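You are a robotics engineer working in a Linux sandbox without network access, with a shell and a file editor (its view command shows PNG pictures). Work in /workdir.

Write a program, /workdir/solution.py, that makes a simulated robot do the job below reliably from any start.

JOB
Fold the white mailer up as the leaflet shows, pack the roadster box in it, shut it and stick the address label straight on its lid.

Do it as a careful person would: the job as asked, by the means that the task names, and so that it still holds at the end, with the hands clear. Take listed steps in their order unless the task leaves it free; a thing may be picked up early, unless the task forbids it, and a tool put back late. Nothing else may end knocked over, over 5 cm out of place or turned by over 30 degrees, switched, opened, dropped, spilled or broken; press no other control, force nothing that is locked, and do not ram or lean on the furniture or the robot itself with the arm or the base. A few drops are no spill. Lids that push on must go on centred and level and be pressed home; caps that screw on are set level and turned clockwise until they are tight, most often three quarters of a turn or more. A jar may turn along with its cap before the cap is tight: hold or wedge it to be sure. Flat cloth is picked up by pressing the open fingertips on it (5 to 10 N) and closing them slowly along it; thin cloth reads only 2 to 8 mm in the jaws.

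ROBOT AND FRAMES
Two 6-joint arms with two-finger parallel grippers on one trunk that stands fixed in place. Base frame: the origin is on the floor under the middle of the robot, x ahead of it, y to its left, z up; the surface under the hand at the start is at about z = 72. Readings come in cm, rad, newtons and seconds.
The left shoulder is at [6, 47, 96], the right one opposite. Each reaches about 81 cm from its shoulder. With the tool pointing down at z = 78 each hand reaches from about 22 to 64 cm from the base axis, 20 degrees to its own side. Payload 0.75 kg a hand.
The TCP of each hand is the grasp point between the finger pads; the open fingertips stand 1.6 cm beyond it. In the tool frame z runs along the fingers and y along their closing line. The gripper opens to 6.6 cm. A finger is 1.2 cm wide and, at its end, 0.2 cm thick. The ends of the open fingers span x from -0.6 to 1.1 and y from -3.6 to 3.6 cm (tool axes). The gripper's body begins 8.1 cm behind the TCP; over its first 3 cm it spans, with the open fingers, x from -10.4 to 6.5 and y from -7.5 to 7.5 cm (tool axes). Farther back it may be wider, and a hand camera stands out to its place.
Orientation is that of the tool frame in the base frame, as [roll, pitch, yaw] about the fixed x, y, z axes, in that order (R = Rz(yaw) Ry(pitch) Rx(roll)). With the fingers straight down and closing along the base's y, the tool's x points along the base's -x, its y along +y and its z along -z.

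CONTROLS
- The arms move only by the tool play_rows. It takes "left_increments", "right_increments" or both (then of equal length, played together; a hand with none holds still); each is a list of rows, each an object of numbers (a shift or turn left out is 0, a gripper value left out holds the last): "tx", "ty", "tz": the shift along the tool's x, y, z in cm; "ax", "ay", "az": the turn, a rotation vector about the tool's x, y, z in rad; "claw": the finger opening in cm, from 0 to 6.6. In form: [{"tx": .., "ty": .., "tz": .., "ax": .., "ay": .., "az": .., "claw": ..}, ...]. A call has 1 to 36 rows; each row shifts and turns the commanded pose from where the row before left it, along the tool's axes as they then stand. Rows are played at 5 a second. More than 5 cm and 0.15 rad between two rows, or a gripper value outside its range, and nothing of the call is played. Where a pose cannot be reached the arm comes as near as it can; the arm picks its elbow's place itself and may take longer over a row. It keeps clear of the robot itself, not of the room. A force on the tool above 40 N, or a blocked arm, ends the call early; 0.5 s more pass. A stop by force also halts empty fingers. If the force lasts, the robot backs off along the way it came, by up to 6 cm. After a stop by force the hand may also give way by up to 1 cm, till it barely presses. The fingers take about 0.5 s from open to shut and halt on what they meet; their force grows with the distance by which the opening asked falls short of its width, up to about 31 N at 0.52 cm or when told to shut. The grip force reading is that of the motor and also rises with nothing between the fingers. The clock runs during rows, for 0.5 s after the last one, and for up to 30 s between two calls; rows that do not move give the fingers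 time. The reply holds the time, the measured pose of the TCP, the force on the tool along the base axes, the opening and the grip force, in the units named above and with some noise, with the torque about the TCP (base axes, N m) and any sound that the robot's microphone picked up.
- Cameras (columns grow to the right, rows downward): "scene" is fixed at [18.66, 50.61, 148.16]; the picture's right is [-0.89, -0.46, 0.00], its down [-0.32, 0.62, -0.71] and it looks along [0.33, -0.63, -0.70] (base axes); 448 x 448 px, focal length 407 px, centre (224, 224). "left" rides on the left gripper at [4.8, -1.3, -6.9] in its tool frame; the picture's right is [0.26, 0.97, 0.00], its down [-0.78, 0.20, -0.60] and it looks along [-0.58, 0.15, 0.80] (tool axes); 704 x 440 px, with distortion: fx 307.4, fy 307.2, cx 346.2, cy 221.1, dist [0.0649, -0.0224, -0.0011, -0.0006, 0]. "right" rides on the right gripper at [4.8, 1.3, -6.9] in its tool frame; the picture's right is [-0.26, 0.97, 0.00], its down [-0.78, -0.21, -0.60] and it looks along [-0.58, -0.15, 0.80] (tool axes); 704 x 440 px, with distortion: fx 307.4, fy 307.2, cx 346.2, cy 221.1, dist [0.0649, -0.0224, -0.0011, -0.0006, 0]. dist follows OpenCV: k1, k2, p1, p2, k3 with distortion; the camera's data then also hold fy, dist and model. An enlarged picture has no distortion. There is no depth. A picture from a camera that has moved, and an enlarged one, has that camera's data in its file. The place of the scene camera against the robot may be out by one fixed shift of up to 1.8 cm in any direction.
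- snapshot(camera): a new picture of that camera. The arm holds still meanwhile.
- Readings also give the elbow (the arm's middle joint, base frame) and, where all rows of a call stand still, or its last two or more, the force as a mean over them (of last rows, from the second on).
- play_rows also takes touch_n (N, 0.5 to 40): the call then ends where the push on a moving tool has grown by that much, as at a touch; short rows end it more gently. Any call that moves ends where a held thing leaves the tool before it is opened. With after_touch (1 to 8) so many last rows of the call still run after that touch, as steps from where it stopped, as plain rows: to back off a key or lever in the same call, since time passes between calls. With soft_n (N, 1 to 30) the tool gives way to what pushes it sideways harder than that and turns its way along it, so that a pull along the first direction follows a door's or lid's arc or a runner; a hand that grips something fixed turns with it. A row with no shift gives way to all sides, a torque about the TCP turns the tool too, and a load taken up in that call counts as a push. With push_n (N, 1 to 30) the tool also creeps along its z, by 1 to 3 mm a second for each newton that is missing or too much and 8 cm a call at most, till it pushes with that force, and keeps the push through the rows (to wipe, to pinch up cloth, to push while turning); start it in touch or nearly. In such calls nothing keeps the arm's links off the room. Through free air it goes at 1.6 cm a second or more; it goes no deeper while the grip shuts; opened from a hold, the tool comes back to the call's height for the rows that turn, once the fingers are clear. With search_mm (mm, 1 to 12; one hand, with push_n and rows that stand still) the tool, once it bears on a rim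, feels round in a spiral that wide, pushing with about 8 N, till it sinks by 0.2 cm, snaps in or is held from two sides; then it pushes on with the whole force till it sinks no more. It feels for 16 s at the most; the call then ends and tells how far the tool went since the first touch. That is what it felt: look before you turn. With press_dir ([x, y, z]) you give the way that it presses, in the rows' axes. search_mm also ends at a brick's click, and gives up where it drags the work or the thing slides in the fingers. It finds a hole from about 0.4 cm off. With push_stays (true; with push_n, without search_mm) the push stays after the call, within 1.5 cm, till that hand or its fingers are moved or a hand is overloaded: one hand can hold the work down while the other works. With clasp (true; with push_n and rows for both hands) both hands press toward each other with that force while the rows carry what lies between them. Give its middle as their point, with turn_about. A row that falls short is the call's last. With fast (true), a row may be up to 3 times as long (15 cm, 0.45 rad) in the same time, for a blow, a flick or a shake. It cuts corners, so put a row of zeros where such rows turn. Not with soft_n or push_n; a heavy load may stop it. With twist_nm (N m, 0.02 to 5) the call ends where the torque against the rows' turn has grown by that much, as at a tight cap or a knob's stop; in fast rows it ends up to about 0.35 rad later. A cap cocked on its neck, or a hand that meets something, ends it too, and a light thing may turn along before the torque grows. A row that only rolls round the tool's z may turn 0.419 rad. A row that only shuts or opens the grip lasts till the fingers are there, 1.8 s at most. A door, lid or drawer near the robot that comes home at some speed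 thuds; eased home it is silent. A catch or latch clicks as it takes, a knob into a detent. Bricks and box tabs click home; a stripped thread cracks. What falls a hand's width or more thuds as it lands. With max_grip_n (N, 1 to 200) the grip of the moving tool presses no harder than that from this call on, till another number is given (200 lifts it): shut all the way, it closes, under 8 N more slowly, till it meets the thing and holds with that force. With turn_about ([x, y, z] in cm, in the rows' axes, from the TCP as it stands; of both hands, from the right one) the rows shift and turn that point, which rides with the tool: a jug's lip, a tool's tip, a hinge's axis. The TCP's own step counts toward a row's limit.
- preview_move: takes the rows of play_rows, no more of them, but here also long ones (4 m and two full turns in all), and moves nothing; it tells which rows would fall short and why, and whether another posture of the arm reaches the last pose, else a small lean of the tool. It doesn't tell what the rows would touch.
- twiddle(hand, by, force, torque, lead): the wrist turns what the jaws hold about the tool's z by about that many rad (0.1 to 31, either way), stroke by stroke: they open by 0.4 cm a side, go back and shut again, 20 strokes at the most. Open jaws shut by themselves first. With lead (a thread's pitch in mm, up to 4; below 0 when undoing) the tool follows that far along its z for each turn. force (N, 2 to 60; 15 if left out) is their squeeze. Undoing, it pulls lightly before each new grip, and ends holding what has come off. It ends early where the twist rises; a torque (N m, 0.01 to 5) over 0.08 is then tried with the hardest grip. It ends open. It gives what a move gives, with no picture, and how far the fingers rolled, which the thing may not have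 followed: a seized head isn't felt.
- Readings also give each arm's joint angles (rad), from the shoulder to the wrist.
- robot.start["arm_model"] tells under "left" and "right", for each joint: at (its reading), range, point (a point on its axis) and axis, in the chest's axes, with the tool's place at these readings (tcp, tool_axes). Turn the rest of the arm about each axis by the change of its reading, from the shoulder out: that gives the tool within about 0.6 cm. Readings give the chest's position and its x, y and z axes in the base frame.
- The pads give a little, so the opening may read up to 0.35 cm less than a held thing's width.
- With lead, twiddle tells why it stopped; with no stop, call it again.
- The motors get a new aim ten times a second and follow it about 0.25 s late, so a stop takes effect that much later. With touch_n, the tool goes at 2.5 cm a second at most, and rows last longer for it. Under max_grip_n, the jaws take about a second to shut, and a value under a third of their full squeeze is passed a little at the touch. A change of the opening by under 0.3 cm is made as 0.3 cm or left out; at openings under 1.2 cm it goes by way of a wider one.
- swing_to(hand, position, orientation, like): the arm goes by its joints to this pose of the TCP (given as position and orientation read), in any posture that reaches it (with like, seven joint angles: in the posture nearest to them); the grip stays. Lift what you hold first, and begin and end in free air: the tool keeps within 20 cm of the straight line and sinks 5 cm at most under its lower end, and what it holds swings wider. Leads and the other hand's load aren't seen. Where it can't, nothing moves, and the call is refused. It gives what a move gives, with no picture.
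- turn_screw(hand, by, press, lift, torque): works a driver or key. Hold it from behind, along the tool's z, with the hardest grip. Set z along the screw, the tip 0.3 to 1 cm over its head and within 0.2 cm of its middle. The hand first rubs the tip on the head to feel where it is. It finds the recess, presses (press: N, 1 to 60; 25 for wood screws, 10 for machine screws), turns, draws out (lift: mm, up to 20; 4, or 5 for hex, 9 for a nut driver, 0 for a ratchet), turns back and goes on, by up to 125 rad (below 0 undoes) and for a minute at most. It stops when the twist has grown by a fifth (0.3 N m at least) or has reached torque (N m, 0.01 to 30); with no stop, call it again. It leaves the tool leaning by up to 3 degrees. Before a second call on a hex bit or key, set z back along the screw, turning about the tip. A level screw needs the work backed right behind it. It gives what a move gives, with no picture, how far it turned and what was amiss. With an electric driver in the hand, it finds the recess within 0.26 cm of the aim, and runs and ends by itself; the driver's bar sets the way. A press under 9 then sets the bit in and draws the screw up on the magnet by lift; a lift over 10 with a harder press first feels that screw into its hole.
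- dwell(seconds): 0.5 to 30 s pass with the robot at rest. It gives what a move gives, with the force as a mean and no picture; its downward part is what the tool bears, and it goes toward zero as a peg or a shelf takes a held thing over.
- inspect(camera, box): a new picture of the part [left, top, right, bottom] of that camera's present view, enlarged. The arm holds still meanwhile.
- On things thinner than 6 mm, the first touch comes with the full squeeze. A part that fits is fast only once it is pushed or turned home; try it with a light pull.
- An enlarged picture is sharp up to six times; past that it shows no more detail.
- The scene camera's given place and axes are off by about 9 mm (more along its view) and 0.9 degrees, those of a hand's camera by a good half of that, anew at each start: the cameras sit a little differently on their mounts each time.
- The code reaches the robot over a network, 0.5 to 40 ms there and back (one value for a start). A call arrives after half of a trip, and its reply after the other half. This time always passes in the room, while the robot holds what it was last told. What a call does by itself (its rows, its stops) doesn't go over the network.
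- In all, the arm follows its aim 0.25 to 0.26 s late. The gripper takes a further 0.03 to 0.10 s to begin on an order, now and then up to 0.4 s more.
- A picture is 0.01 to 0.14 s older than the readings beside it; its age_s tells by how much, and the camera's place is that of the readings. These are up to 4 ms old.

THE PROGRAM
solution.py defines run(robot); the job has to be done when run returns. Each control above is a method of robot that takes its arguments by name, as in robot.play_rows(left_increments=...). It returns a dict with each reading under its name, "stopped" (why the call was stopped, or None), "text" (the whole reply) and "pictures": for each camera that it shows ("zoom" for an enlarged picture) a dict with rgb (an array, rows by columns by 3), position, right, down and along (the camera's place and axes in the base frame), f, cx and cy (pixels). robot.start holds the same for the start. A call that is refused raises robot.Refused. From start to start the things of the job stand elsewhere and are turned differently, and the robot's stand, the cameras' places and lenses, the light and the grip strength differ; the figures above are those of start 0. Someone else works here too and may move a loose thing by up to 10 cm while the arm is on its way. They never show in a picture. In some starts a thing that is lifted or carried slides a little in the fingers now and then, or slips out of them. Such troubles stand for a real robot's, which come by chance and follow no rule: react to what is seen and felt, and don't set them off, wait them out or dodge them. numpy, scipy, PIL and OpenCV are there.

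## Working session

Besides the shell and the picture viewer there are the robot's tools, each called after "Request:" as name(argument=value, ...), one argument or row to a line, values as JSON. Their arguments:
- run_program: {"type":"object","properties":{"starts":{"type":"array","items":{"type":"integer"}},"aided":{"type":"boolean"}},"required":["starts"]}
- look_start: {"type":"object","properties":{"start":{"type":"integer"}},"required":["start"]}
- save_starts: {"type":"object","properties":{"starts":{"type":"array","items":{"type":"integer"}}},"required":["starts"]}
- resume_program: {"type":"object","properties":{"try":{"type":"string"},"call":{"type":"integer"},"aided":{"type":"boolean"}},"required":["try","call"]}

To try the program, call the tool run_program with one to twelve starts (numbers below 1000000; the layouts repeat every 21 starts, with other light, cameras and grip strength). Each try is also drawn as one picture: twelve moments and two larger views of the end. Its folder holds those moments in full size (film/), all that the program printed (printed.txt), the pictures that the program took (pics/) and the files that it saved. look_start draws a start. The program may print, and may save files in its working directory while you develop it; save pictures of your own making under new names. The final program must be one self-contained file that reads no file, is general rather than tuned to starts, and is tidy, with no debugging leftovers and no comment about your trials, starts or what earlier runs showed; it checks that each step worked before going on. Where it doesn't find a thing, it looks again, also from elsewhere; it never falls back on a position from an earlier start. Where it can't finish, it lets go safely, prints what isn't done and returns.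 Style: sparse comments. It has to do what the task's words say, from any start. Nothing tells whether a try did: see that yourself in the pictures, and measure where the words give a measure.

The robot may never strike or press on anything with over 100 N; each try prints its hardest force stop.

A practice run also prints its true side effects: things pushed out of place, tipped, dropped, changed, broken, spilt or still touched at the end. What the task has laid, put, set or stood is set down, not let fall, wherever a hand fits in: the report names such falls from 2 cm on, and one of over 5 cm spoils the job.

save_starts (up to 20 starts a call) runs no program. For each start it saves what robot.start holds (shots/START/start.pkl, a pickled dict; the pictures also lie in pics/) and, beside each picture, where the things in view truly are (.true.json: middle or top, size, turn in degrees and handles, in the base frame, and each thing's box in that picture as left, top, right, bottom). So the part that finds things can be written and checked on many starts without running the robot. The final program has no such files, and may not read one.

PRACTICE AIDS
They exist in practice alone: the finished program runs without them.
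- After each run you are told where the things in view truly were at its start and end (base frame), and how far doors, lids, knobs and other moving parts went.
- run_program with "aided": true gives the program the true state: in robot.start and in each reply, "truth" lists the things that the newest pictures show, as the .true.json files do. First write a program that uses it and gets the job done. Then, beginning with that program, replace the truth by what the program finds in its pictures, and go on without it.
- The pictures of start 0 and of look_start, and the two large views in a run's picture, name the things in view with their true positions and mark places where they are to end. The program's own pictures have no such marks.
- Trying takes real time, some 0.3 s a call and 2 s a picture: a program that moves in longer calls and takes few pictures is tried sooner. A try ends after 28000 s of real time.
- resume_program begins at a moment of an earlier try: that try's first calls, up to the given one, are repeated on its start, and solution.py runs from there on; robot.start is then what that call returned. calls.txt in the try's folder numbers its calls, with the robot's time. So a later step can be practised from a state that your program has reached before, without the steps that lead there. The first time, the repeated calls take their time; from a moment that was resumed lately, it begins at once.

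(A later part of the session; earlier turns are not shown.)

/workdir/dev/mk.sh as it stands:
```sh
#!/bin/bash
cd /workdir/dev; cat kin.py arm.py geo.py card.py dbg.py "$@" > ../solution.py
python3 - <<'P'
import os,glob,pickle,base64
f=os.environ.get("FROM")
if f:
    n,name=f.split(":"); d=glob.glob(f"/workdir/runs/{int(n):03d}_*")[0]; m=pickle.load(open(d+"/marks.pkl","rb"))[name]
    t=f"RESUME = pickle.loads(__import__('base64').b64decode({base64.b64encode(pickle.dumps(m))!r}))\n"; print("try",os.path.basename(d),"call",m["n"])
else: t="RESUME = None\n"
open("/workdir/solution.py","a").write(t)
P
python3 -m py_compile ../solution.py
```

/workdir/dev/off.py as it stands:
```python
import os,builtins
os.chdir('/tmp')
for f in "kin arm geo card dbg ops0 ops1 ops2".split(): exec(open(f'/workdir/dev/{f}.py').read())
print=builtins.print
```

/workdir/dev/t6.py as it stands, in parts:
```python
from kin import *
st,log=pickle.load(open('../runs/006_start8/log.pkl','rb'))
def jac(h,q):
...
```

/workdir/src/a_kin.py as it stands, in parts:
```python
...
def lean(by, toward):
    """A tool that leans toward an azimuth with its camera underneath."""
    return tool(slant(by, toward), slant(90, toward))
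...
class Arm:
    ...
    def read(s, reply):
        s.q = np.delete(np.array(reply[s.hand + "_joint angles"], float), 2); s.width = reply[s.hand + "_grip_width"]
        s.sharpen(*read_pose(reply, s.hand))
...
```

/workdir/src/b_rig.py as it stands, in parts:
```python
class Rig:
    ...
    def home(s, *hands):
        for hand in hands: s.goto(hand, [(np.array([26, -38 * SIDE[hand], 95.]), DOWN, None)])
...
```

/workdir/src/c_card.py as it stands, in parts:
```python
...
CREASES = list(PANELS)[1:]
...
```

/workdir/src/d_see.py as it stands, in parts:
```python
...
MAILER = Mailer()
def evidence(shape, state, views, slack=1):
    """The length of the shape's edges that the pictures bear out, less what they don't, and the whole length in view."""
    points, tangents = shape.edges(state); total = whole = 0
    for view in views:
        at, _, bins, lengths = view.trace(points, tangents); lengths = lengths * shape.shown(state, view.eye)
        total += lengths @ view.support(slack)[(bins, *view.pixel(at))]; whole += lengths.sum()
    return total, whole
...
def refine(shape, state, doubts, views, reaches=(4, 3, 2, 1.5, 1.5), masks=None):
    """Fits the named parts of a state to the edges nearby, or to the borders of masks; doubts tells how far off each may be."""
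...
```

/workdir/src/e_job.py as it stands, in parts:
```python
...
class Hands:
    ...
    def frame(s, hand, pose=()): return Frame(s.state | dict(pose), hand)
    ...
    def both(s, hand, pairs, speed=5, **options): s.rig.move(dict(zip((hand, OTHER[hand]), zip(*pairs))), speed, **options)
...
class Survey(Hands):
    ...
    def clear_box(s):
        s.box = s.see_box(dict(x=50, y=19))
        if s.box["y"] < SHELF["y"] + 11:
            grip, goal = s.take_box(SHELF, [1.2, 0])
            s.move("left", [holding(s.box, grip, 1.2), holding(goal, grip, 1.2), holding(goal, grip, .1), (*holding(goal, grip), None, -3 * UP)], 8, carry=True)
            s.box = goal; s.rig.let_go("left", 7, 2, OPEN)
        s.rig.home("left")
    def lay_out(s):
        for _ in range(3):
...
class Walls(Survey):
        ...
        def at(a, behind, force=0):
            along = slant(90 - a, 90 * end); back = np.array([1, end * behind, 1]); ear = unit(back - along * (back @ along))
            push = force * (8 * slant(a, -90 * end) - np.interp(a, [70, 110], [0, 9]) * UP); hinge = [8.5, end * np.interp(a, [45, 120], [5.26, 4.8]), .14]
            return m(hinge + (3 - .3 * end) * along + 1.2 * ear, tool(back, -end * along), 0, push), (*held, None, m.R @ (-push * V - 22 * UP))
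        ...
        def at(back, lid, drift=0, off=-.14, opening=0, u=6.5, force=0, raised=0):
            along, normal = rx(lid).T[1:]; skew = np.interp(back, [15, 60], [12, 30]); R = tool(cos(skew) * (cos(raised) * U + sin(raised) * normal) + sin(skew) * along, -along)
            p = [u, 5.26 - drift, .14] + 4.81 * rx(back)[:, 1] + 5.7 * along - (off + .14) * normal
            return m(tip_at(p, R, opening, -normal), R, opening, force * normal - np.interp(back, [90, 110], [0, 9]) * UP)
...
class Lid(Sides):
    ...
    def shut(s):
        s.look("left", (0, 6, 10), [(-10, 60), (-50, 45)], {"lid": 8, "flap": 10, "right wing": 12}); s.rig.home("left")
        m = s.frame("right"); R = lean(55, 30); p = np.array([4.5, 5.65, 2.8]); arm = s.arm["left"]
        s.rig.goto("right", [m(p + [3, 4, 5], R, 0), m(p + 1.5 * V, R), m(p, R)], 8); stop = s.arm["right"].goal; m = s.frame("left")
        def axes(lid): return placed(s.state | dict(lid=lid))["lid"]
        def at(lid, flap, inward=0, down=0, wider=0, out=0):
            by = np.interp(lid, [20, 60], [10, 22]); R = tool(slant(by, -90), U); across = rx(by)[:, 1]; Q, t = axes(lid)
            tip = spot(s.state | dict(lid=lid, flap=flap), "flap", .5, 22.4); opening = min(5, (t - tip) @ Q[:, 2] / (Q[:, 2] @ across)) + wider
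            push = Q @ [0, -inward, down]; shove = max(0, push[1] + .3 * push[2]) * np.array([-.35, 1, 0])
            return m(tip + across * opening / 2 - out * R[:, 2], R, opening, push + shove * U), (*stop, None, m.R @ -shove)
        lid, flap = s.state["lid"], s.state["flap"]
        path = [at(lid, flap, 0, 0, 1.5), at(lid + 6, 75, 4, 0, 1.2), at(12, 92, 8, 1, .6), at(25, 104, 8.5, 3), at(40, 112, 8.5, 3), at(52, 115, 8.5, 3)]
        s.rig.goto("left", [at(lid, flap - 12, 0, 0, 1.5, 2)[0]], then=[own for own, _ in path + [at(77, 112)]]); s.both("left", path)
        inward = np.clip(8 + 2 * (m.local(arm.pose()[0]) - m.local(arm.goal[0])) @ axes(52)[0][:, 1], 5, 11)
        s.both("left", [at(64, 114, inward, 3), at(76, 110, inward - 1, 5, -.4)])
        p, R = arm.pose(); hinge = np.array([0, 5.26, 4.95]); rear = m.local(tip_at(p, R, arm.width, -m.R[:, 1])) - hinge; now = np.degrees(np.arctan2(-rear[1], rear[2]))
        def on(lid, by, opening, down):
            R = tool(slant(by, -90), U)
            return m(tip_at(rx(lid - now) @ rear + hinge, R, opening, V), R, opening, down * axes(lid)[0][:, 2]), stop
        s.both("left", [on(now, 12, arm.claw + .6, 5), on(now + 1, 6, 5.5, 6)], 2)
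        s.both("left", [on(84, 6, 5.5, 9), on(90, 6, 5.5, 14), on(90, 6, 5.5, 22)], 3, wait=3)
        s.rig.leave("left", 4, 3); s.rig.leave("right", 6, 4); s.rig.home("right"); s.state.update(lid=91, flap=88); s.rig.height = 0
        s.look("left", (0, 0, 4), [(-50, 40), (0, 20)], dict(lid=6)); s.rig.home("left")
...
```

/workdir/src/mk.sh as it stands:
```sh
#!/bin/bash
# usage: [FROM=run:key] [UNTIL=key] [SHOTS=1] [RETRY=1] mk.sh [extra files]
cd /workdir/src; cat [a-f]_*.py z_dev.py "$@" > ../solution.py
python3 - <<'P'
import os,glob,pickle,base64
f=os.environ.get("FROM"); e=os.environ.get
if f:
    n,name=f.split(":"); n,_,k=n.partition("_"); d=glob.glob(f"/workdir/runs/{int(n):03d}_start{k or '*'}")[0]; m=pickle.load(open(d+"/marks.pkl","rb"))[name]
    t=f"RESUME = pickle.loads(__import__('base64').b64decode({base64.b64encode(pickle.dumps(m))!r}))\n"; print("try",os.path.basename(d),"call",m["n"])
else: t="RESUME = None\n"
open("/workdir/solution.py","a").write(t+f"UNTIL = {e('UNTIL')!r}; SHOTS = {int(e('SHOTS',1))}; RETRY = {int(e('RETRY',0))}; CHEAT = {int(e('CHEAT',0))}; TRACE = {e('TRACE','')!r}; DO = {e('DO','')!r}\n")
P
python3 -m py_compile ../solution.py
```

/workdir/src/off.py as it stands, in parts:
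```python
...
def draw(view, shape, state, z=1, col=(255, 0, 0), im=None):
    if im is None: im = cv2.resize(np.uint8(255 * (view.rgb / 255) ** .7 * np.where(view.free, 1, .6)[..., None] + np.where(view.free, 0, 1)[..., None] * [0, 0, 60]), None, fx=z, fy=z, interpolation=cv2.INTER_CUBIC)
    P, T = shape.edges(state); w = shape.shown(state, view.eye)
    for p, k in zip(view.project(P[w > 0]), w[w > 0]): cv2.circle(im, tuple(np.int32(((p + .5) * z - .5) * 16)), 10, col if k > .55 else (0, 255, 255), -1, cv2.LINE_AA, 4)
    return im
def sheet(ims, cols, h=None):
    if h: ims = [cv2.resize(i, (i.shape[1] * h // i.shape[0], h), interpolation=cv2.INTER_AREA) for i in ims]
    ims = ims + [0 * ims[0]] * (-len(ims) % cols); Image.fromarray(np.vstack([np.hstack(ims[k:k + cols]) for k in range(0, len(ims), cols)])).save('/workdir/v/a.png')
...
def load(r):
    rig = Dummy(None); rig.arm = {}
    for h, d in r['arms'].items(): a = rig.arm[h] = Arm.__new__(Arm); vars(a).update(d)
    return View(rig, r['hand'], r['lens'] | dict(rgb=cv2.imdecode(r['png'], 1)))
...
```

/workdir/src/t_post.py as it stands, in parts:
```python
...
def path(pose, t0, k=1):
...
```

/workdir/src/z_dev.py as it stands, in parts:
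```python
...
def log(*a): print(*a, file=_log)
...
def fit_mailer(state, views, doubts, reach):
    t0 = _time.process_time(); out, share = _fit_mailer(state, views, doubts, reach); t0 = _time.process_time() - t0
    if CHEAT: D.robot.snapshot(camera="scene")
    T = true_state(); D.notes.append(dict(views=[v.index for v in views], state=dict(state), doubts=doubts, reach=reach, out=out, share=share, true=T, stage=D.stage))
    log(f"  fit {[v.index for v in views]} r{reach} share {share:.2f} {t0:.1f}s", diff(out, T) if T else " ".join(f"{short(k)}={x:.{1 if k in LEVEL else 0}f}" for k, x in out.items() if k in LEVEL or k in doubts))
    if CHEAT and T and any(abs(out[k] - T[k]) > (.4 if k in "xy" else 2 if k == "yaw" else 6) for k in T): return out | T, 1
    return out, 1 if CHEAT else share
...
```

```bash
cd /workdir/runs; d=$(ls -td * | head -1); echo $d; cut -c1-260 $d/log.txt
```

```text
127_start9
== shut @550 sim 774 real 0 cpu 1
  fit [554, 557] r2.4 share 0.33 1.2s x=36.1-0.08 y=-0.1-0.14 yaw=-94+0.1 flap=48-4 LW=89+3 LT=80+6 LI=99-4
     566 shut r [4.7 5.6 2.1] e[0.2 -0.1 -0.7] w0.0 x=35.9 yaw=-95 F=90 B=90 lid=-1 flap=48 LFE=89 LBE=89 LW=89 LO=90 LT=80 LI=99 RFE=89 RBE=89 RW=97 RO=89 RT=85 RI=94 
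     571 shut l [0.5 -2.6 9.4] e[0. -0.2 0.1] w2.6 | r [4.5 5.6 3. ] e[-0. -0. 0.2] w0.0 x=36.2 y=-0.3 yaw=-96 B=91 lid=56 flap=100 
     572 shut l [0.3 -2.8 7.1] e[-0.2 0.2 1.5] w3.7 | r [4.5 5.6 2.9] e[0. -0. 0.1] w0.0 yaw=-97 F=92 lid=66 flap=101 
     573 shut l [0.3 -4.4 7. ] e[-0. -0.5 -0.5] w5.5 | r [4.5 5.1 2.6] e[0. -0.6 -0.2] w0.0 x=35.8 yaw=-99 F=90 lid=71 
     574 shut l [0.5 -4.9 4.4] e[0.2 -0.4 -0.2] w5.5 | r [4.6 5.1 2.5] e[0.1 -0.6 -0.3] w0.0 x=35.6 y=-0.0 lid=92 flap=88 
  fit [582, 584] r2.4 share 0.39 0.9s x=35.5+0.00 y=0.3-0.01 yaw=-99+0.5 LT=80+6 LI=98-4
== label_lid @586 sim 823 real 52 cpu 5
== end @586 sim 823 real 52 cpu 5
```

```bash
cd /workdir/src; python3 - <<'P'
import re
t=open('e_job.py').read()
t=t.replace("at(25, 104, 8.5, 3), at(40, 112, 8.5, 3), at(52, 115, 8.5, 3)]","at(25, 108, 8.5, 3), at(40, 122, 8.5, 3), at(52, 130, 8.5, 3)]")
t=t.replace("""then=[own for own, _ in path + [at(77, 112)]]); s.both("left", path)""","""then=[own for own, _ in path + [at(77, 112)]])
        for x in path: s.both("left", [x])""")
t=t.replace("""s.both("left", [at(64, 114, inward, 3), at(76, 110, inward - 1, 5, -.4)])""","""s.both("left", [at(62, 130, inward, 3)]); s.both("left", [at(69, 128, inward, 3)]); s.both("left", [at(76, 120, inward - 1, 5)])""")
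t=t.replace("""s.rig.home("left")
        m = s.frame("right"); R = lean(55, 30)""","""s.rig.home("left"); s.state["x"] += globals().get("BIAS", 0)
        m = s.frame("right"); R = lean(55, 30)""")
open('e_job.py','w').write(t)
P
echo "BIAS=-.3" > x3.py; FROM=121_9:shut UNTIL=label_lid CHEAT=0 SHOTS=0 TRACE=shut ./mk.sh x3.py
cat > /workdir/src/lg.sh <<'E'
#!/bin/bash
cd /workdir/runs; d=$(ls -td * | head -1); echo $d; cut -c1-${1:-220} $d/log.txt
E
chmod +x lg.sh; nproc; grep -c "fit " ../runs/1[0-2]*/log.txt | grep -v ":0" | tr '\n' ' ' | sed 's/..\/runs\///g; s/\/log.txt//g'
```

```text
try 121_start9 call 550
2
102_start8:1 104_start8:1 105_start8:5 106_start0:8 106_start1:1 106_start2:1 106_start3:8 107_start3:1 107_start5:10 108_start5:2 117_start5:7 118_start5:5 119_start5:4 120_start5:6 121_start0:4 121_start1:4 121_start2:4 121_start3:4 121_start6:1 121_start9:17 127_start9:2 
```

Request:
resume_program(
  try="121_start9",
  call=550,
  aided=true,
)

```text
start 9: the program ran to its end; ended at 828 s after 41 calls; force stops 0; side effects: none; picture: runs/128_start9/film.png
truly, at the start (base frame, cm): white mailer middle [33.4, -8.1, 72.1], turned -98.0 degrees; roadster box middle [52.2, 10.1, 73.7], turned -60.0 degrees; white mailer inside top [33.8, -8.2, 72.3], turned -98.0 degrees; address label middle [44.6, -39.5, 79.5], turned -57.0 degrees; label feeder middle [48.2, -37.1, 75.7], turned -57.0 degrees; white mailer right inner wall middle [31.1, -24.6, 72.1], turned to 0.0 degrees (shut 90.0, open 0.0); white mailer right back ear middle [39.4, -19.8, 72.1], turned to 0.0 degrees (shut 90.0, open 0.0); white mailer right wall top middle [31.5, -22.0, 72.1], turned to 0.0 degrees (shut 90.0, open 0.0); white mailer right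 outer wall middle [31.9, -19.3, 72.1], turned to -0.0 degrees (shut 90.0, open 0.0); white mailer right lid wing middle [47.2, -19.5, 72.1], turned to 0.0 degrees (shut 90.0, open 0.0); white mailer right front ear middle [24.5, -17.7, 72.1], turned to -0.0 degrees (shut 90.0, open 0.0); white mailer back wall middle [41.0, -9.2, 72.1], turned to -0.0 degrees (shut 90.0, open 0.0); white mailer lid middle [48.4, -10.2, 72.1], turned to -0.0 degrees (shut 90.0, open 0.0); white mailer tuck flap middle [55.5, -11.2, 72.1], turned to 0.0 degrees (shut 90.0, open 0.0); white mailer front wall middle [25.9, -7.1, 72.1], turned to 0.0 degrees (shut 90.0, open 0.0); white mailer left lid wing middle [49.8, -0.9, 72.1], turned to 0.0 degrees (shut 90.0, open 0.0)
truly, at the end (base frame, cm): white mailer middle [35.1, 0.0, 72.1], turned -100.0 degrees; white mailer inside top [35.5, -0.1, 72.3], turned -100.0 degrees; address label middle [44.6, -39.5, 79.5], turned -57.0 degrees; label feeder middle [48.2, -37.1, 75.7], turned -57.0 degrees; white mailer right wall top middle [33.6, -8.4, 77.0], turned to 85.3 degrees (shut 90.0, open 0.0); white mailer left wall top middle [36.6, 8.4, 77.0], turned to 80.5 degrees (shut 90.0, open 0.0); white mailer right outer wall middle [33.5, -8.7, 74.6], turned to 89.4 degrees (shut 90.0, open 0.0); white mailer left outer wall middle [36.6, 8.7, 74.6], turned to 89.5 degrees (shut 90.0, open 0.0); white mailer right inner wall middle [33.6, -8.0, 74.7], turned to 93.8 degrees (shut 90.0, open 0.0); white mailer right lid wing middle [33.8, -7.4, 75.0], turned to 97.2 degrees (shut 90.0, open 0.0); white mailer left inner wall middle [36.5, 8.0, 74.7], turned to 98.5 degrees (shut 90.0, open 0.0); white mailer left lid wing middle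 [36.4, 7.6, 75.0], turned to 89.0 degrees (shut 90.0, open 0.0); white mailer front wall middle [29.9, 0.9, 74.5], turned to 89.3 degrees (shut 90.0, open 0.0); white mailer tuck flap middle [30.2, 0.9, 74.4], turned to 87.9 degrees (shut 90.0, open 0.0); white mailer lid middle [35.1, 0.0, 76.7], turned to 91.5 degrees (shut 90.0, open 0.0)
truly, parts that move: white mailer right inner wall turns from 90 (shut) to 0 (open) degrees: 0 at the start, 0 to 93.8 on the way, 93.8 at the end; white mailer right back ear turns from 90 (shut) to 0 (open) degrees: 0 at the start, 0 to 89.4 on the way, 89.4 at the end; white mailer right wall top turns from 90 (shut) to 0 (open) degrees: 0 at the start, 0 to 85.3 on the way, 85.3 at the end; white mailer right outer wall turns from 90 (shut) to 0 (open) degrees: -0 at the start, -0 to 89.4 on the way, 89.4 at the end; white mailer right lid wing turns from 90 (shut) to 0 (open) degrees: 0 at the start, 0 to 97.3 on the way, 97.2 at the end; white mailer right front ear turns from 90 (shut) to 0 (open) degrees: -0 at the start, -0 to 89.4 on the way, 89.4 at the end; white mailer back wall turns from 90 (shut) to 0 (open) degrees: -0 at the start, -0 to 91.1 on the way, 91.1 at the end; white mailer lid turns from 90 (shut) to 0 (open) degrees: -0 at the start, -1.3 to 91.5 on the way, 91.5 at the end
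```

```bash
/workdir/src/lg.sh
```

```text
128_start9
== shut @550 sim 774 real 0 cpu 1
  fit [554, 557] r2.4 share 0.36 1.5s x=36.1-0.08 y=-0.1-0.14 yaw=-94+0.1 LW=89+3 LT=80+6 LI=99-4
     565 shut r [4.6 5.5 2. ] e[0.1 -0.1 -0.8] w0.0 x=35.7 yaw=-97 F=90 B=90 lid=-1 flap=48 LFE=89 LBE=89 LW=89 LO=90 LT=80 LI=99 RFE=89 RBE=89 RW=97 RO=89 RT=85 RI=94 
     570 shut l [0.5 5.4 16.7] e[-0. -0.1 -0.2] w3.2 | r [4.5 5.6 2.8] e[-0. -0. -0.] w0.0 lid=0 flap=52 
     571 shut l [0.6 4.1 16. ] e[0.1 0.2 0.1] w3.5 | r [4.5 5.6 2.8] e[-0. -0. 0.] w0.0 lid=9 flap=60 
     572 shut l [0.7 2.1 15. ] e[0.2 0.1 0.3] w2.9 | r [4.4 5.6 2.8] e[-0.1 -0. 0. ] w0.0 lid=18 flap=73 
     573 shut l [0.6 -0.2 13.2] e[0.1 -0.3 0.3] w2.4 | r [4.4 5.6 2.9] e[-0.1 -0. 0.1] w0.0 x=35.9 y=-0.2 lid=32 flap=84 
     574 shut l [0.5 -1.6 11.2] e[-0. -0.3 0.4] w2.4 | r [4.5 5.8 3. ] e[-0. 0.1 0.2] w0.0 y=-0.5 lid=46 flap=94 
     575 shut l [0.4 -2.2 9.8] e[-0.1 -0.2 0.6] w2.5 | r [4.6 5.8 3. ] e[0.1 0.1 0.2] w0.0 x=36.1 lid=55 flap=105 
     576 shut l [0.6 -2.7 7.5] e[0.1 -0.3 -0.3] w2.5 | r [4.6 5.8 3.1] e[0.1 0.2 0.3] w0.0 yaw=-99 lid=69 flap=112 
     577 shut l [0.6 -2.7 6.4] e[0.1 -0.2 -0.4] w2.9 | r [4.6 5.8 3.1] e[0.1 0.1 0.3] w0.0 lid=76 flap=110 
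     578 shut l [0.6 -2.6 5.6] e[0.1 -0.1 -0.1] w3.8 | r [4.5 5.7 3. ] e[0. 0.1 0.2] w0.0 B=91 lid=81 flap=101 
     579 shut l [0.7 -3.8 5.5] e[0.1 -0.2 -0.4] w5.6 | r [4.6 5.2 2.6] e[0.1 -0.4 -0.2] w0.0 x=35.5 yaw=-100 flap=96 
     580 shut l [0.9 -4. 4.4] e[0.3 -0.3 -0.2] w5.6 | r [4.6 5.2 2.5] e[0.1 -0.5 -0.3] w0.0 y=-0.2 lid=92 flap=88 
  fit [588, 590] r2.4 share 0.40 0.9s x=35.1+0.04 y=0.2+0.01 yaw=-100+0.3 LW=89+3 LT=80+6 LI=98-4
== label_lid @591 sim 828 real 59 cpu 4
== end @591 sim 828 real 59 cpu 4
```

```bash
cd /workdir/src; python3 - <<'P'
t=open('e_job.py').read()
t=t.replace('"flap", .5, 22.4)','"flap", .5, 23)')
t=t.replace("at(25, 108, 8.5, 3), at(40, 122, 8.5, 3), at(52, 130, 8.5, 3)]","at(25, 108, 8.5, 3), at(40, 120, 8.5, 4), at(52, 126, 8.5, 4)]")
t=t.replace("""s.both("left", [at(62, 130, inward, 3)]); s.both("left", [at(69, 128, inward, 3)]); s.both("left", [at(76, 120, inward - 1, 5)])""","""s.both("left", [at(61, 126, inward, 3)]); s.both("left", [at(68, 124, inward, 3)]); s.both("left", [at(73, 118, inward - 1, 4)])""")
open('e_job.py','w').write(t)
P
echo "BIAS=-.3" > x3.py; FROM=121_9:shut UNTIL=label_lid CHEAT=0 SHOTS=0 TRACE=shut ./mk.sh x3.py
cat > /workdir/src/vb.py <<'E'
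exec(open('/workdir/src/off.py').read())
def cases():
    out=[]
    for d in sorted(glob.glob('/workdir/runs/1*')):
        if not os.path.exists(d+'/notes.pkl'): continue
        N=pickle.load(open(d+'/notes.pkl','rb'))
        if not N: continue
        R={r['n']:r for r in pickle.load(open(d+'/views.pkl','rb'))}
        for n in N:
            if n['true'] and all(k in R for k in n['views']): out.append(dict(n, run=os.path.basename(d), recs=[R[k] for k in n['views']]))
    return out
E
python3 - <<'P'
exec(open('/workdir/src/vb.py').read())
C=cases(); print(len(C))
from collections import Counter
print(Counter((c['stage'],tuple(c['doubts'])) for c in C))
P
```

```text
try 121_start9 call 550
98
Counter({('front_wall', ('front', 'left front ear')): 15, ('left_side', ('front', 'back', 'lid', 'left back ear', 'left front ear')): 10, ('left_side', ('left back ear', 'left front ear')): 10, ('back_wall', ('back', 'lid', 'front')): 9, ('left_wing', ('back', 'lid', 'flap')): 6, ('shut', ('lid', 'flap', 'right wing')): 6, ('left_side', ()): 5, ('right_side', ('front', 'back', 'lid', 'right back ear', 'right front ear')): 5, ('right_side', ('right back ear', 'right front ear')): 5, ('right_side', ()): 5, ('right_wing', ('lid', 'flap', 'left wing')): 5, ('left_wing', ('lid', 'flap')): 4, ('right_wing', ('lid', 'flap')): 4, ('shut', ('lid',)): 4, ('pack', ('back', 'lid', 'flap')): 3, ('label_lid', ('lid',)): 2})
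```

Request:
resume_program(
  try="121_start9",
  call=550,
  aided=true,
)

```text
start 9: the program ran to its end; ended at 828 s after 41 calls; force stops 0; side effects: none; picture: runs/129_start9/film.png
truly, at the start (base frame, cm): white mailer middle [33.4, -8.1, 72.1], turned -98.0 degrees; roadster box middle [52.2, 10.1, 73.7], turned -60.0 degrees; white mailer inside top [33.8, -8.2, 72.3], turned -98.0 degrees; address label middle [44.6, -39.5, 79.5], turned -57.0 degrees; label feeder middle [48.2, -37.1, 75.7], turned -57.0 degrees; white mailer right inner wall middle [31.1, -24.6, 72.1], turned to 0.0 degrees (shut 90.0, open 0.0); white mailer right back ear middle [39.4, -19.8, 72.1], turned to 0.0 degrees (shut 90.0, open 0.0); white mailer right wall top middle [31.5, -22.0, 72.1], turned to 0.0 degrees (shut 90.0, open 0.0); white mailer right outer wall middle [31.9, -19.3, 72.1], turned to -0.0 degrees (shut 90.0, open 0.0); white mailer right lid wing middle [47.2, -19.5, 72.1], turned to 0.0 degrees (shut 90.0, open 0.0); white mailer right front ear middle [24.5, -17.7, 72.1], turned to -0.0 degrees (shut 90.0, open 0.0); white mailer back wall middle [41.0, -9.2, 72.1], turned to -0.0 degrees (shut 90.0, open 0.0); white mailer lid middle [48.4, -10.2, 72.1], turned to -0.0 degrees (shut 90.0, open 0.0); white mailer tuck flap middle [55.5, -11.2, 72.1], turned to 0.0 degrees (shut 90.0, open 0.0); white mailer front wall middle [25.9, -7.1, 72.1], turned to 0.0 degrees (shut 90.0, open 0.0); white mailer left lid wing middle [49.8, -0.9, 72.1], turned to 0.0 degrees (shut 90.0, open 0.0)
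truly, at the end (base frame, cm): white mailer middle [35.2, 0.2, 72.1], turned -100.0 degrees; white mailer inside top [35.6, 0.1, 72.3], turned -100.0 degrees; address label middle [44.6, -39.5, 79.5], turned -57.0 degrees; label feeder middle [48.2, -37.1, 75.7], turned -57.0 degrees; white mailer right wall top middle [33.8, -8.2, 77.0], turned to 85.3 degrees (shut 90.0, open 0.0); white mailer left wall top middle [36.6, 8.6, 77.0], turned to 80.5 degrees (shut 90.0, open 0.0); white mailer right outer wall middle [33.7, -8.5, 74.6], turned to 89.4 degrees (shut 90.0, open 0.0); white mailer left outer wall middle [36.7, 8.9, 74.6], turned to 89.5 degrees (shut 90.0, open 0.0); white mailer right inner wall middle [33.8, -7.8, 74.7], turned to 93.8 degrees (shut 90.0, open 0.0); white mailer left inner wall middle [36.6, 8.2, 74.7], turned to 98.5 degrees (shut 90.0, open 0.0); white mailer left lid wing middle [36.5, 7.8, 75.0], turned to 88.9 degrees (shut 90.0, open 0.0); white mailer right lid wing middle [33.9, -7.2, 75.0], turned to 97.2 degrees (shut 90.0, open 0.0); white mailer front wall middle [30.0, 1.1, 74.5], turned to 89.1 degrees (shut 90.0, open 0.0); white mailer tuck flap middle [30.3, 1.0, 74.4], turned to 88.2 degrees (shut 90.0, open 0.0); white mailer lid middle [35.2, 0.2, 76.7], turned to 91.2 degrees (shut 90.0, open 0.0)
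truly, parts that move: white mailer right inner wall turns from 90 (shut) to 0 (open) degrees: 0 at the start, 0 to 93.8 on the way, 93.8 at the end; white mailer right back ear turns from 90 (shut) to 0 (open) degrees: 0 at the start, 0 to 89.4 on the way, 89.4 at the end; white mailer right wall top turns from 90 (shut) to 0 (open) degrees: 0 at the start, 0 to 85.3 on the way, 85.3 at the end; white mailer right outer wall turns from 90 (shut) to 0 (open) degrees: -0 at the start, -0 to 89.4 on the way, 89.4 at the end; white mailer right lid wing turns from 90 (shut) to 0 (open) degrees: 0 at the start, 0 to 97.3 on the way, 97.2 at the end; white mailer right front ear turns from 90 (shut) to 0 (open) degrees: -0 at the start, -0 to 89.4 on the way, 89.4 at the end; white mailer back wall turns from 90 (shut) to 0 (open) degrees: -0 at the start, -0 to 91.4 on the way, 91.4 at the end; white mailer lid turns from 90 (shut) to 0 (open) degrees: -0 at the start, -1.3 to 91.3 on the way, 91.2 at the end
```

```bash
/workdir/src/lg.sh
```

```text
129_start9
== shut @550 sim 774 real 0 cpu 0
  fit [554, 557] r2.4 share 0.36 1.5s x=36.1-0.10 y=-0.1-0.08 yaw=-94+0.2 LW=89+3 LT=80+6 LI=99-4
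     565 shut r [4.6 5.6 2.2] e[0.1 -0. -0.6] w0.0 x=35.7 yaw=-96 F=90 B=90 flap=48 LFE=89 LBE=89 LW=89 LO=90 LT=80 LI=98 RFE=89 RBE=89 RW=97 RO=89 RT=85 RI=94 
     570 shut l [0.5 5.2 16.8] e[-0. -0.1 -0.7] w3.5 | r [4.5 5.7 2.9] e[-0. 0. 0.1] w0.0 yaw=-97 flap=58 
     571 shut l [0.6 3.7 16.3] e[0.1 0.1 0.2] w4.1 | r [4.5 5.7 2.9] e[-0. 0. 0.1] w0.0 lid=9 flap=60 
     572 shut l [0.7 1.6 14.7] e[0.2 -0.1 0.2] w3.5 | r [4.4 5.7 2.9] e[-0.1 0. 0.1] w0.0 lid=18 flap=80 
     573 shut l [0.6 -0.3 12.5] e[0.1 -0.3 0.1] w3.0 | r [4.4 5.7 2.9] e[-0.1 0. 0.1] w0.0 x=35.9 y=-0.2 lid=32 flap=94 
     574 shut l [0.6 -1.6 10.3] e[0.1 -0.4 -0. ] w3.0 | r [4.5 5.7 3. ] e[-0. 0.1 0.2] w0.0 lid=47 flap=104 
     575 shut l [0.7 -2.1 8.7] e[0.2 -0.3 0. ] w3.0 | r [4.5 5.8 3. ] e[-0. 0.2 0.2] w0.0 x=36.1 yaw=-98 lid=58 flap=110 
     576 shut l [0.7 -2.3 7.1] e[0.2 -0.2 -0.4] w3.4 | r [4.5 5.7 3.1] e[0. 0.1 0.3] w0.0 B=91 lid=68 flap=113 
     577 shut l [0.8 -2.1 6.2] e[0.3 -0. -0.2] w3.8 | r [4.5 5.6 3. ] e[0. -0. 0.2] w0.0 yaw=-99 lid=74 flap=115 
     578 shut l [0.8 -2.1 5.5] e[0.3 0.1 -0.2] w4.5 | r [4.5 5.4 2.9] e[0. -0.2 0.1] w0.0 x=35.9 yaw=-100 lid=75 flap=111 
     579 shut l [0.7 -3. 5.7] e[0. -0.2 -0.3] w5.5 | r [4.6 5.3 2.6] e[0.1 -0.4 -0.2] w0.0 x=35.7 lid=79 flap=98 
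     580 shut l [0.9 -3.2 4.4] e[0.1 -0.3 -0.2] w5.5 | r [4.6 5.2 2.6] e[0.1 -0.4 -0.2] w0.0 lid=91 flap=88 
  fit [588, 590] r2.4 share 0.40 0.9s x=35.2+0.04 y=0.4+0.02 yaw=-100+0.8 LT=80+6 LI=98-4 RI=94-3
== label_lid @591 sim 828 real 59 cpu 4
== end @591 sim 828 real 59 cpu 4
```

```bash
cd /workdir/src; python3 - <<'P'
exec(open('/workdir/src/vb.py').read())
C=cases()
from collections import defaultdict
E=defaultdict(list)
for c in C:
    for k in list(c['doubts']): E[c['stage'],k].append(f"{c['true'][k]:.0f}{c['out'][k]-c['true'][k]:+.0f}")
for k,v in E.items(): print(k,' '.join(v))
c=[c for c in C if c['stage']=='front_wall'][-1]; vs=[load(r) for r in c['recs']]
S=c['out']; T=S|{k:c['true'][k] for k in CREASES}
print(c['run'],{k:round(x) for k,x in T.items() if abs(x)>1})
print([(a,round(evidence(MAILER,T|dict(front=a),vs,2)[0])) for a in range(60,130,5)])
sheet([draw(v,MAILER,T) for v in vs]+[draw(v,MAILER,S) for v in vs],2)
P
```

```text
('front_wall', 'front') 0+34 74-0 88-3 89+1 88-2 88+24 87-0 88+0 89+23 88+22 89+23 88+22 88-0 88+0 88+1
('front_wall', 'left front ear') 55-56 -0-1 3-1 2-1 4+3 2+3 4-1 4+0 3+1 2-2 2+2 3+3 1-0 3+0 4+1
('back_wall', 'back') 74+2 77+14 77+14 77+14 77+14 69+22 77+14 78+14 75+16
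('back_wall', 'lid') -13-2 -16+1 -16+0 -16+1 -16+0 -5-1 -16+0 -17-0 -11-1
('back_wall', 'front') 88-1 88-0 86-0 88-1 88-0 88-0 88-0 88+3 88-0
('left_side', 'front') 88-0 88+0 86-0 88+0 88-0 88+0 88-0 88-0 88-0 88+0
('left_side', 'back') 92+1 91+0 92+1 92+0 92+0 90+1 92+1 91+1 91+1 91-0
('left_side', 'lid') -12-0 -20+1 -15-0 -16+0 -16+0 -20+0 -6-1 -17-0 -20-1 -10+1
('left_side', 'left back ear') 10+72 80+10 5-0 85+5 5+77 80+10 5+77 83+7 5+77 84+1 6-0 84+2 7+75 82+1 4-1 83+1 6-1 80+1 6+76 80+10
('left_side', 'left front ear') 3+79 78+12 2+0 78+12 4+78 75+15 3+79 78+12 3+79 78+2 2+0 79+2 2+80 79+2 3+0 80+2 1+0 82+1 4+78 80+10
('right_side', 'front') 88-0 70+17 72+14 88-0 88-3
('right_side', 'back') 90-0 74+16 74+17 91+1 91+1
('right_side', 'lid') -17+1 -18+13 -17+8 -16-0 -11-0
('right_side', 'right back ear') -1+83 82+8 -1-9 80+10 -1-5 80+5 -1+83 82+8 -0+82 80+10
('right_side', 'right front ear') -20+102 81+9 -13+3 82+8 -20+10 82+1 -20+102 82+8 -19+101 81+9
('pack', 'back') 72+4 90+1 89+1
('pack', 'lid') -18+2 -17-1 -11-1
('pack', 'flap') -0-3 -0+1 -0+1
('left_wing', 'back') 68+0 90+0 90+0 90-0 90+0 89+2
('left_wing', 'lid') -18-17 -20+1 -20+1 -2-4 -20+1 2-8 -20+1 1+1 -15-1 8-0
('left_wing', 'flap') -0-12 -0+1 -0+1 9-0 -0+0 4-4 -0-0 5-5 -0+1 -0+1
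('right_wing', 'lid') -20+16 -14+0 -7+3 2+1 -2+12 2+1 -5+1 3-0 1-7
('right_wing', 'flap') 11-12 11-1 7-2 7-0 2-2 8-2 4-2 4-1 0+51
('right_wing', 'left wing') 29+59 19+72 26+49 91+0 90+1
('shut', 'lid') -19+13 -17+11 -3+94 92-2 -0+92 48+37 -1+92 91-1 -1+92 92-2 -1+92 91-2
('shut', 'flap') 59-9 58-8 48+40 48+40 48+40 48+40 48+40
('shut', 'right wing') 21+96 16+99 89+1 96-2 97-1 97-2 97-1
('label_lid', 'lid') 52-2 52-2
121_start9 {'front': 88, 'left front ear': 4, 'right front ear': -19, 'x': 33, 'y': -3, 'yaw': -92}
[(60, -462), (65, -467), (70, -376), (75, -353), (80, -389), (85, -445), (90, -514), (95, -540), (100, -588), (105, -472), (110, -156), (115, -265), (120, -365), (125, -501)]
```

View /workdir/v/a.png

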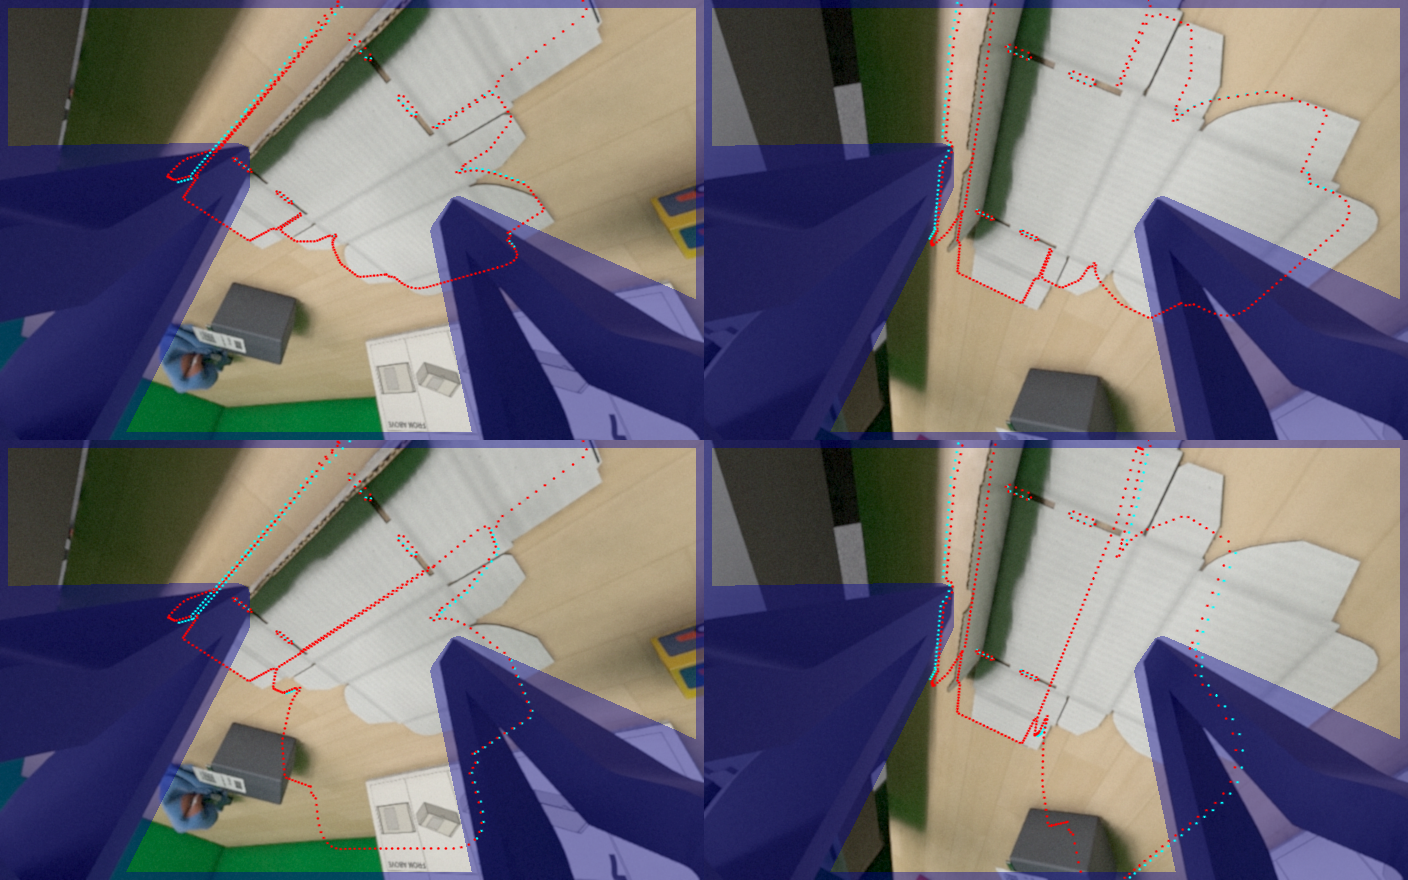

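```bash
cd /workdir/src; sed -i 's/reach=reach, out=out, share/reach=reach, out=dict(out), share/' z_dev.py; python3 - <<'P'
exec(open('/workdir/src/vb.py').read())
C=cases()
c=[c for c in C if c['stage']=='front_wall' and c['run']=='121_start1'][-1]; vs=[load(r) for r in c['recs']]
S,sh=fit_mailer(c['state'],vs,c['doubts'],c['reach']); T=S|{k:c['true'][k] for k in CREASES}
print(c['run'],{k:round(x,1) for k,x in S.items() if abs(x)>1},{k:round(x,1) for k,x in c['true'].items() if abs(x)>1})
print([(a,round(evidence(MAILER,T|dict(front=a),vs,2)[0])) for a in range(60,130,5)])
sheet([draw(v,MAILER,T) for v in vs]+[draw(v,MAILER,S) for v in vs],2)
P
```

```text
121_start1 {'front': np.float64(111.7), 'left front ear': np.float64(3.3), 'right front ear': np.float64(-18.0), 'x': np.float64(34.8), 'y': np.float64(-2.0), 'yaw': np.float64(-90.4)} {'x': np.float64(34.8), 'y': np.float64(-2.0), 'yaw': -91.0, 'front': 88.6, 'left front ear': 1.6, 'right front ear': -20.6}
[(60, 1326), (65, 1296), (70, 1274), (75, 1251), (80, 1320), (85, 1485), (90, 1540), (95, 1269), (100, 1151), (105, 1210), (110, 1517), (115, 1470), (120, 1210), (125, 1117)]
```

View /workdir/v/a.png

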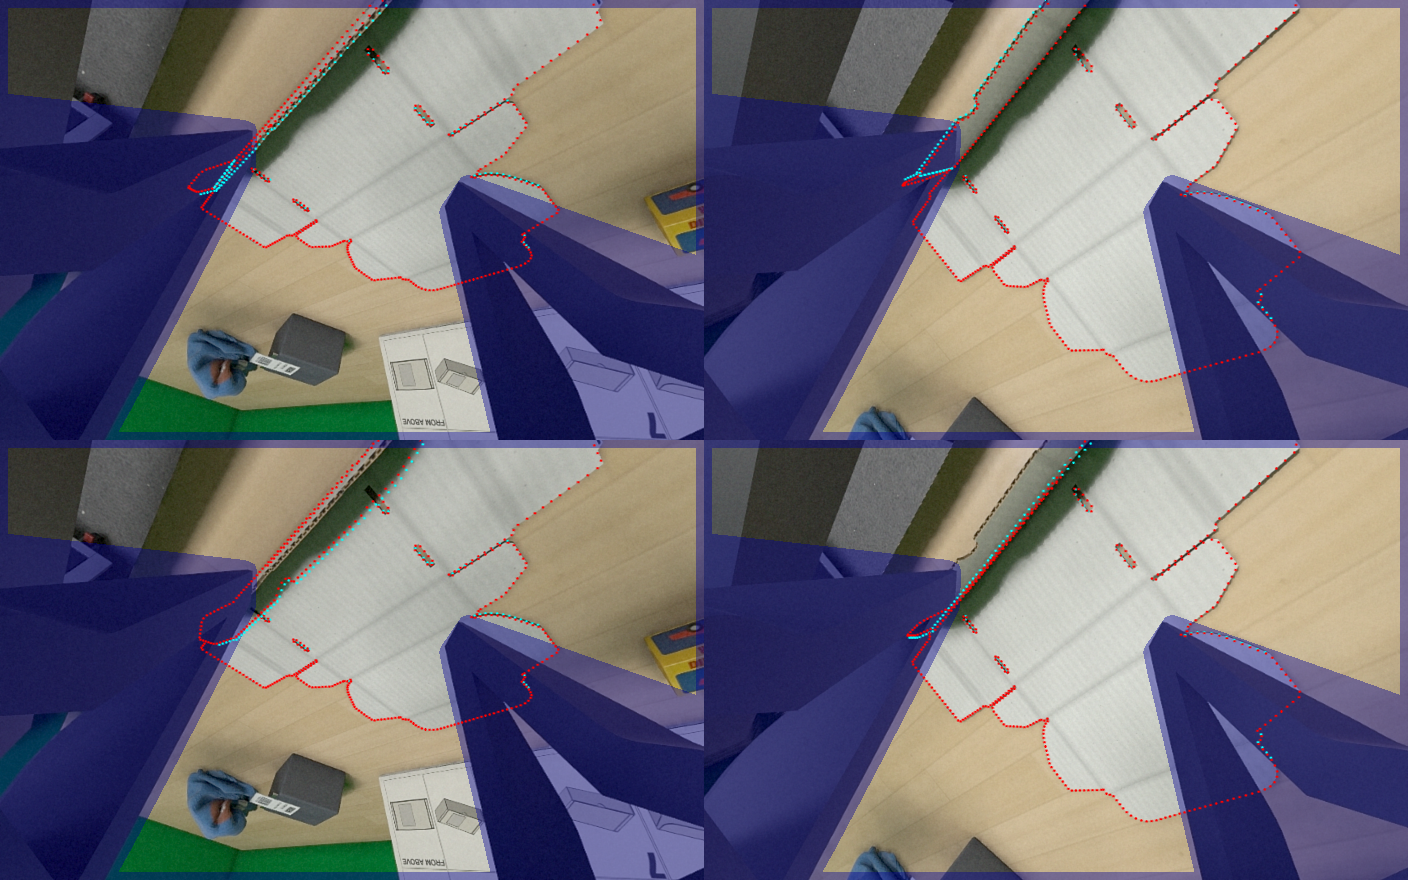

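```bash
cd /workdir/src; cat > vb1.py <<'P'
exec(open('/workdir/src/vb.py').read())
C=cases(); from collections import defaultdict
RANGE={'front':(0,96),'back':(0,96),'lid':(-27,93),'flap':(-6,96),'ear':(-27,96),'wing':(-6,108)}
E=defaultdict(list); t0=time.time()
for c in C:
    if c['run'][:3] in('102','104','105'): continue
    vs=[load(r) for r in c['recs']]
    T=c['state']|c['true']; T=refine(MAILER,T,dict(x=.3,y=.3,yaw=1),vs)
    tot,wh=evidence(MAILER,T,vs); E[c['stage'],'share'].append(f"{tot/wh:.2f}")
    names=list(c['doubts'])+{'left_wing':['left wing','right wing'],'right_wing':['right wing'],'shut':['left wing']}.get(c['stage'],[])*(len(c['doubts'])==3)
    for k in names:
        lo,hi=RANGE[k.split()[-1]]; A=np.arange(lo,hi+1,3.); ev=np.array([evidence(MAILER,T|{k:a},vs,2)[0] for a in A])
        near=np.abs(A-T[k])<=5; far=np.abs(A-T[k])>10
        if not near.any(): continue
        mg=ev[near].max()-ev[far].max()
        E[c['stage'],k].append(f"{T[k]:.0f}:{mg:+.0f}"+(f"@{A[far][ev[far].argmax()]:.0f}" if mg<10 else ""))
for k,v in E.items(): print(*k,'|',' '.join(v))
print(time.time()-t0)
P
python3 vb1.py
```

```text
front_wall share | 0.48 0.51 0.55 0.48 0.50 0.56 0.53 0.55 0.55 0.49 0.52 0.52
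front_wall front | 89:+301 88:+514 88:+155 87:+289 88:+387 89:+237 88:+249 89:+225 88:+215 88:+323 88:+219 88:+346
front_wall left front ear | 2:+69 4:+153 2:+19 4:+5@-9 4:+80 3:+11 2:+10 2:+11 3:+23 1:+27 3:+10 4:+30
back_wall share | 0.44 0.45 0.47 0.46 0.46 0.48 0.45 0.44
back_wall back | 77:+791 77:+839 77:+757 77:+778 69:+691 77:+713 78:+775 75:+751
back_wall lid | -16:+531 -16:+561 -16:+481 -16:+561 -5:+411 -16:+462 -17:+501 -11:+472
back_wall front | 88:+227 86:+233 88:+157 88:+291 88:+137 88:+226 88:+203 88:+253
left_side share | 0.46 0.41 0.40 0.46 0.43 0.39 0.48 0.46 0.46 0.49 0.47 0.44 0.42 0.48 0.46 0.50 0.48 0.46 0.44 0.45 0.42 0.40
left_side front | 88:+453 86:+486 88:+541 88:+547 88:+443 88:+490 88:+503 88:+504 88:+489
left_side back | 91:+262 92:+493 92:+477 92:+491 90:+270 92:+226 91:+309 91:+335 91:+251
left_side lid | -20:+335 -15:+357 -16:+409 -16:+385 -20:+291 -6:+320 -17:+248 -20:+303 -10:+343
left_side left back ear | 5:+28 85:+51 5:+30 80:+54 5:+50 83:+38 5:+49 84:+43 6:+33 84:+56 7:+51 82:+32 4:+41 83:+34 6:+33 80:+47 6:+39 80:+46
left_side left front ear | 2:+84 78:+89 4:+88 75:+105 3:+100 78:+92 3:+101 78:+96 2:+87 79:+71 2:+78 79:+77 3:+102 80:+75 1:+90 82:+90 4:+97 80:+91
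right_side share | 0.43 0.44 0.39 0.44 0.42 0.43 0.44 0.43 0.44 0.41 0.39 0.36 0.40 0.38 0.36
right_side front | 88:+344 70:+462 72:+391 88:+293 88:+325
right_side back | 90:+516 74:+748 74:+744 91:+510 91:+354
right_side lid | -17:+425 -18:+546 -17:+444 -16:+466 -11:+345
right_side right back ear | -1:+37 82:+58 -1:+40 80:+74 -1:+59 80:+64 -1:+32 82:+45 -0:+43 80:+31
right_side right front ear | -20:+67 81:+76 -13:+99 82:+91 -20:+98 82:+77 -20:+51 82:+52 -19:+59 81:+79
pack share | 0.44 0.41 0.36
pack back | 72:+617 90:+854 89:+872
pack lid | -18:+367 -17:+725 -11:+668
pack flap | -0:+31 -0:+392 -0:+388
left_wing share | 0.28 0.43 0.43 0.41 0.43 0.39 0.43 0.40 0.39 0.33
left_wing back | 68:+451 90:+813 90:+815 90:+815 90:+820 89:+824
left_wing lid | -18:+410 -20:+689 -20:+699 -2:+539 -20:+700 2:+444 -20:+691 1:+455 -15:+763 8:+414
left_wing flap | -0:+131 -0:+253 -0:+254 9:+213 -0:+258 4:+215 -0:+257 5:+217 -0:+339 -0:+220
left_wing left wing | 0:+150 0:+150 0:+156 0:+154 0:+146 0:+167
left_wing right wing | 0:+7@12 0:+64 0:+69 0:+64 0:+67 1:+67
right_wing share | 0.39 0.41 0.29 0.38 0.37 0.38 0.38 0.34 0.35
right_wing lid | -20:+426 -14:+610 -7:+494 2:+386 -2:+483 2:+590 -5:+594 3:+794 1:+506
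right_wing flap | 11:+365 11:+346 7:+138 7:+231 2:+191 8:+301 4:+139 4:+219 0:+141
right_wing left wing | 29:+59 19:+94 26:+99 91:+94 90:+137
right_wing right wing | 0:+57 0:+93 0:+33 0:+61 1:+89
shut share | 0.37 0.37 0.36 0.39 0.33 0.26 0.29 0.35 0.30 0.36 0.32 0.36
shut lid | -19:+418 -17:+442 -3:+751 92:+466 -0:+759 48:+519 -1:+771 91:+540 -1:+760 92:+411 -1:+674 91:+486
shut flap | 59:+248 58:+273 48:+280 48:+280 48:+237 48:+214 48:+257
shut right wing | 21:+45 16:+63 89:+42 96:+42 97:+16 97:+15 97:+23
shut left wing | 29:+86 19:+88 91:+110 90:+123 89:+121 89:+118 89:+116
label_lid share | 0.30 0.30
label_lid lid | 52:+548 52:+240
151.8216986656189
```

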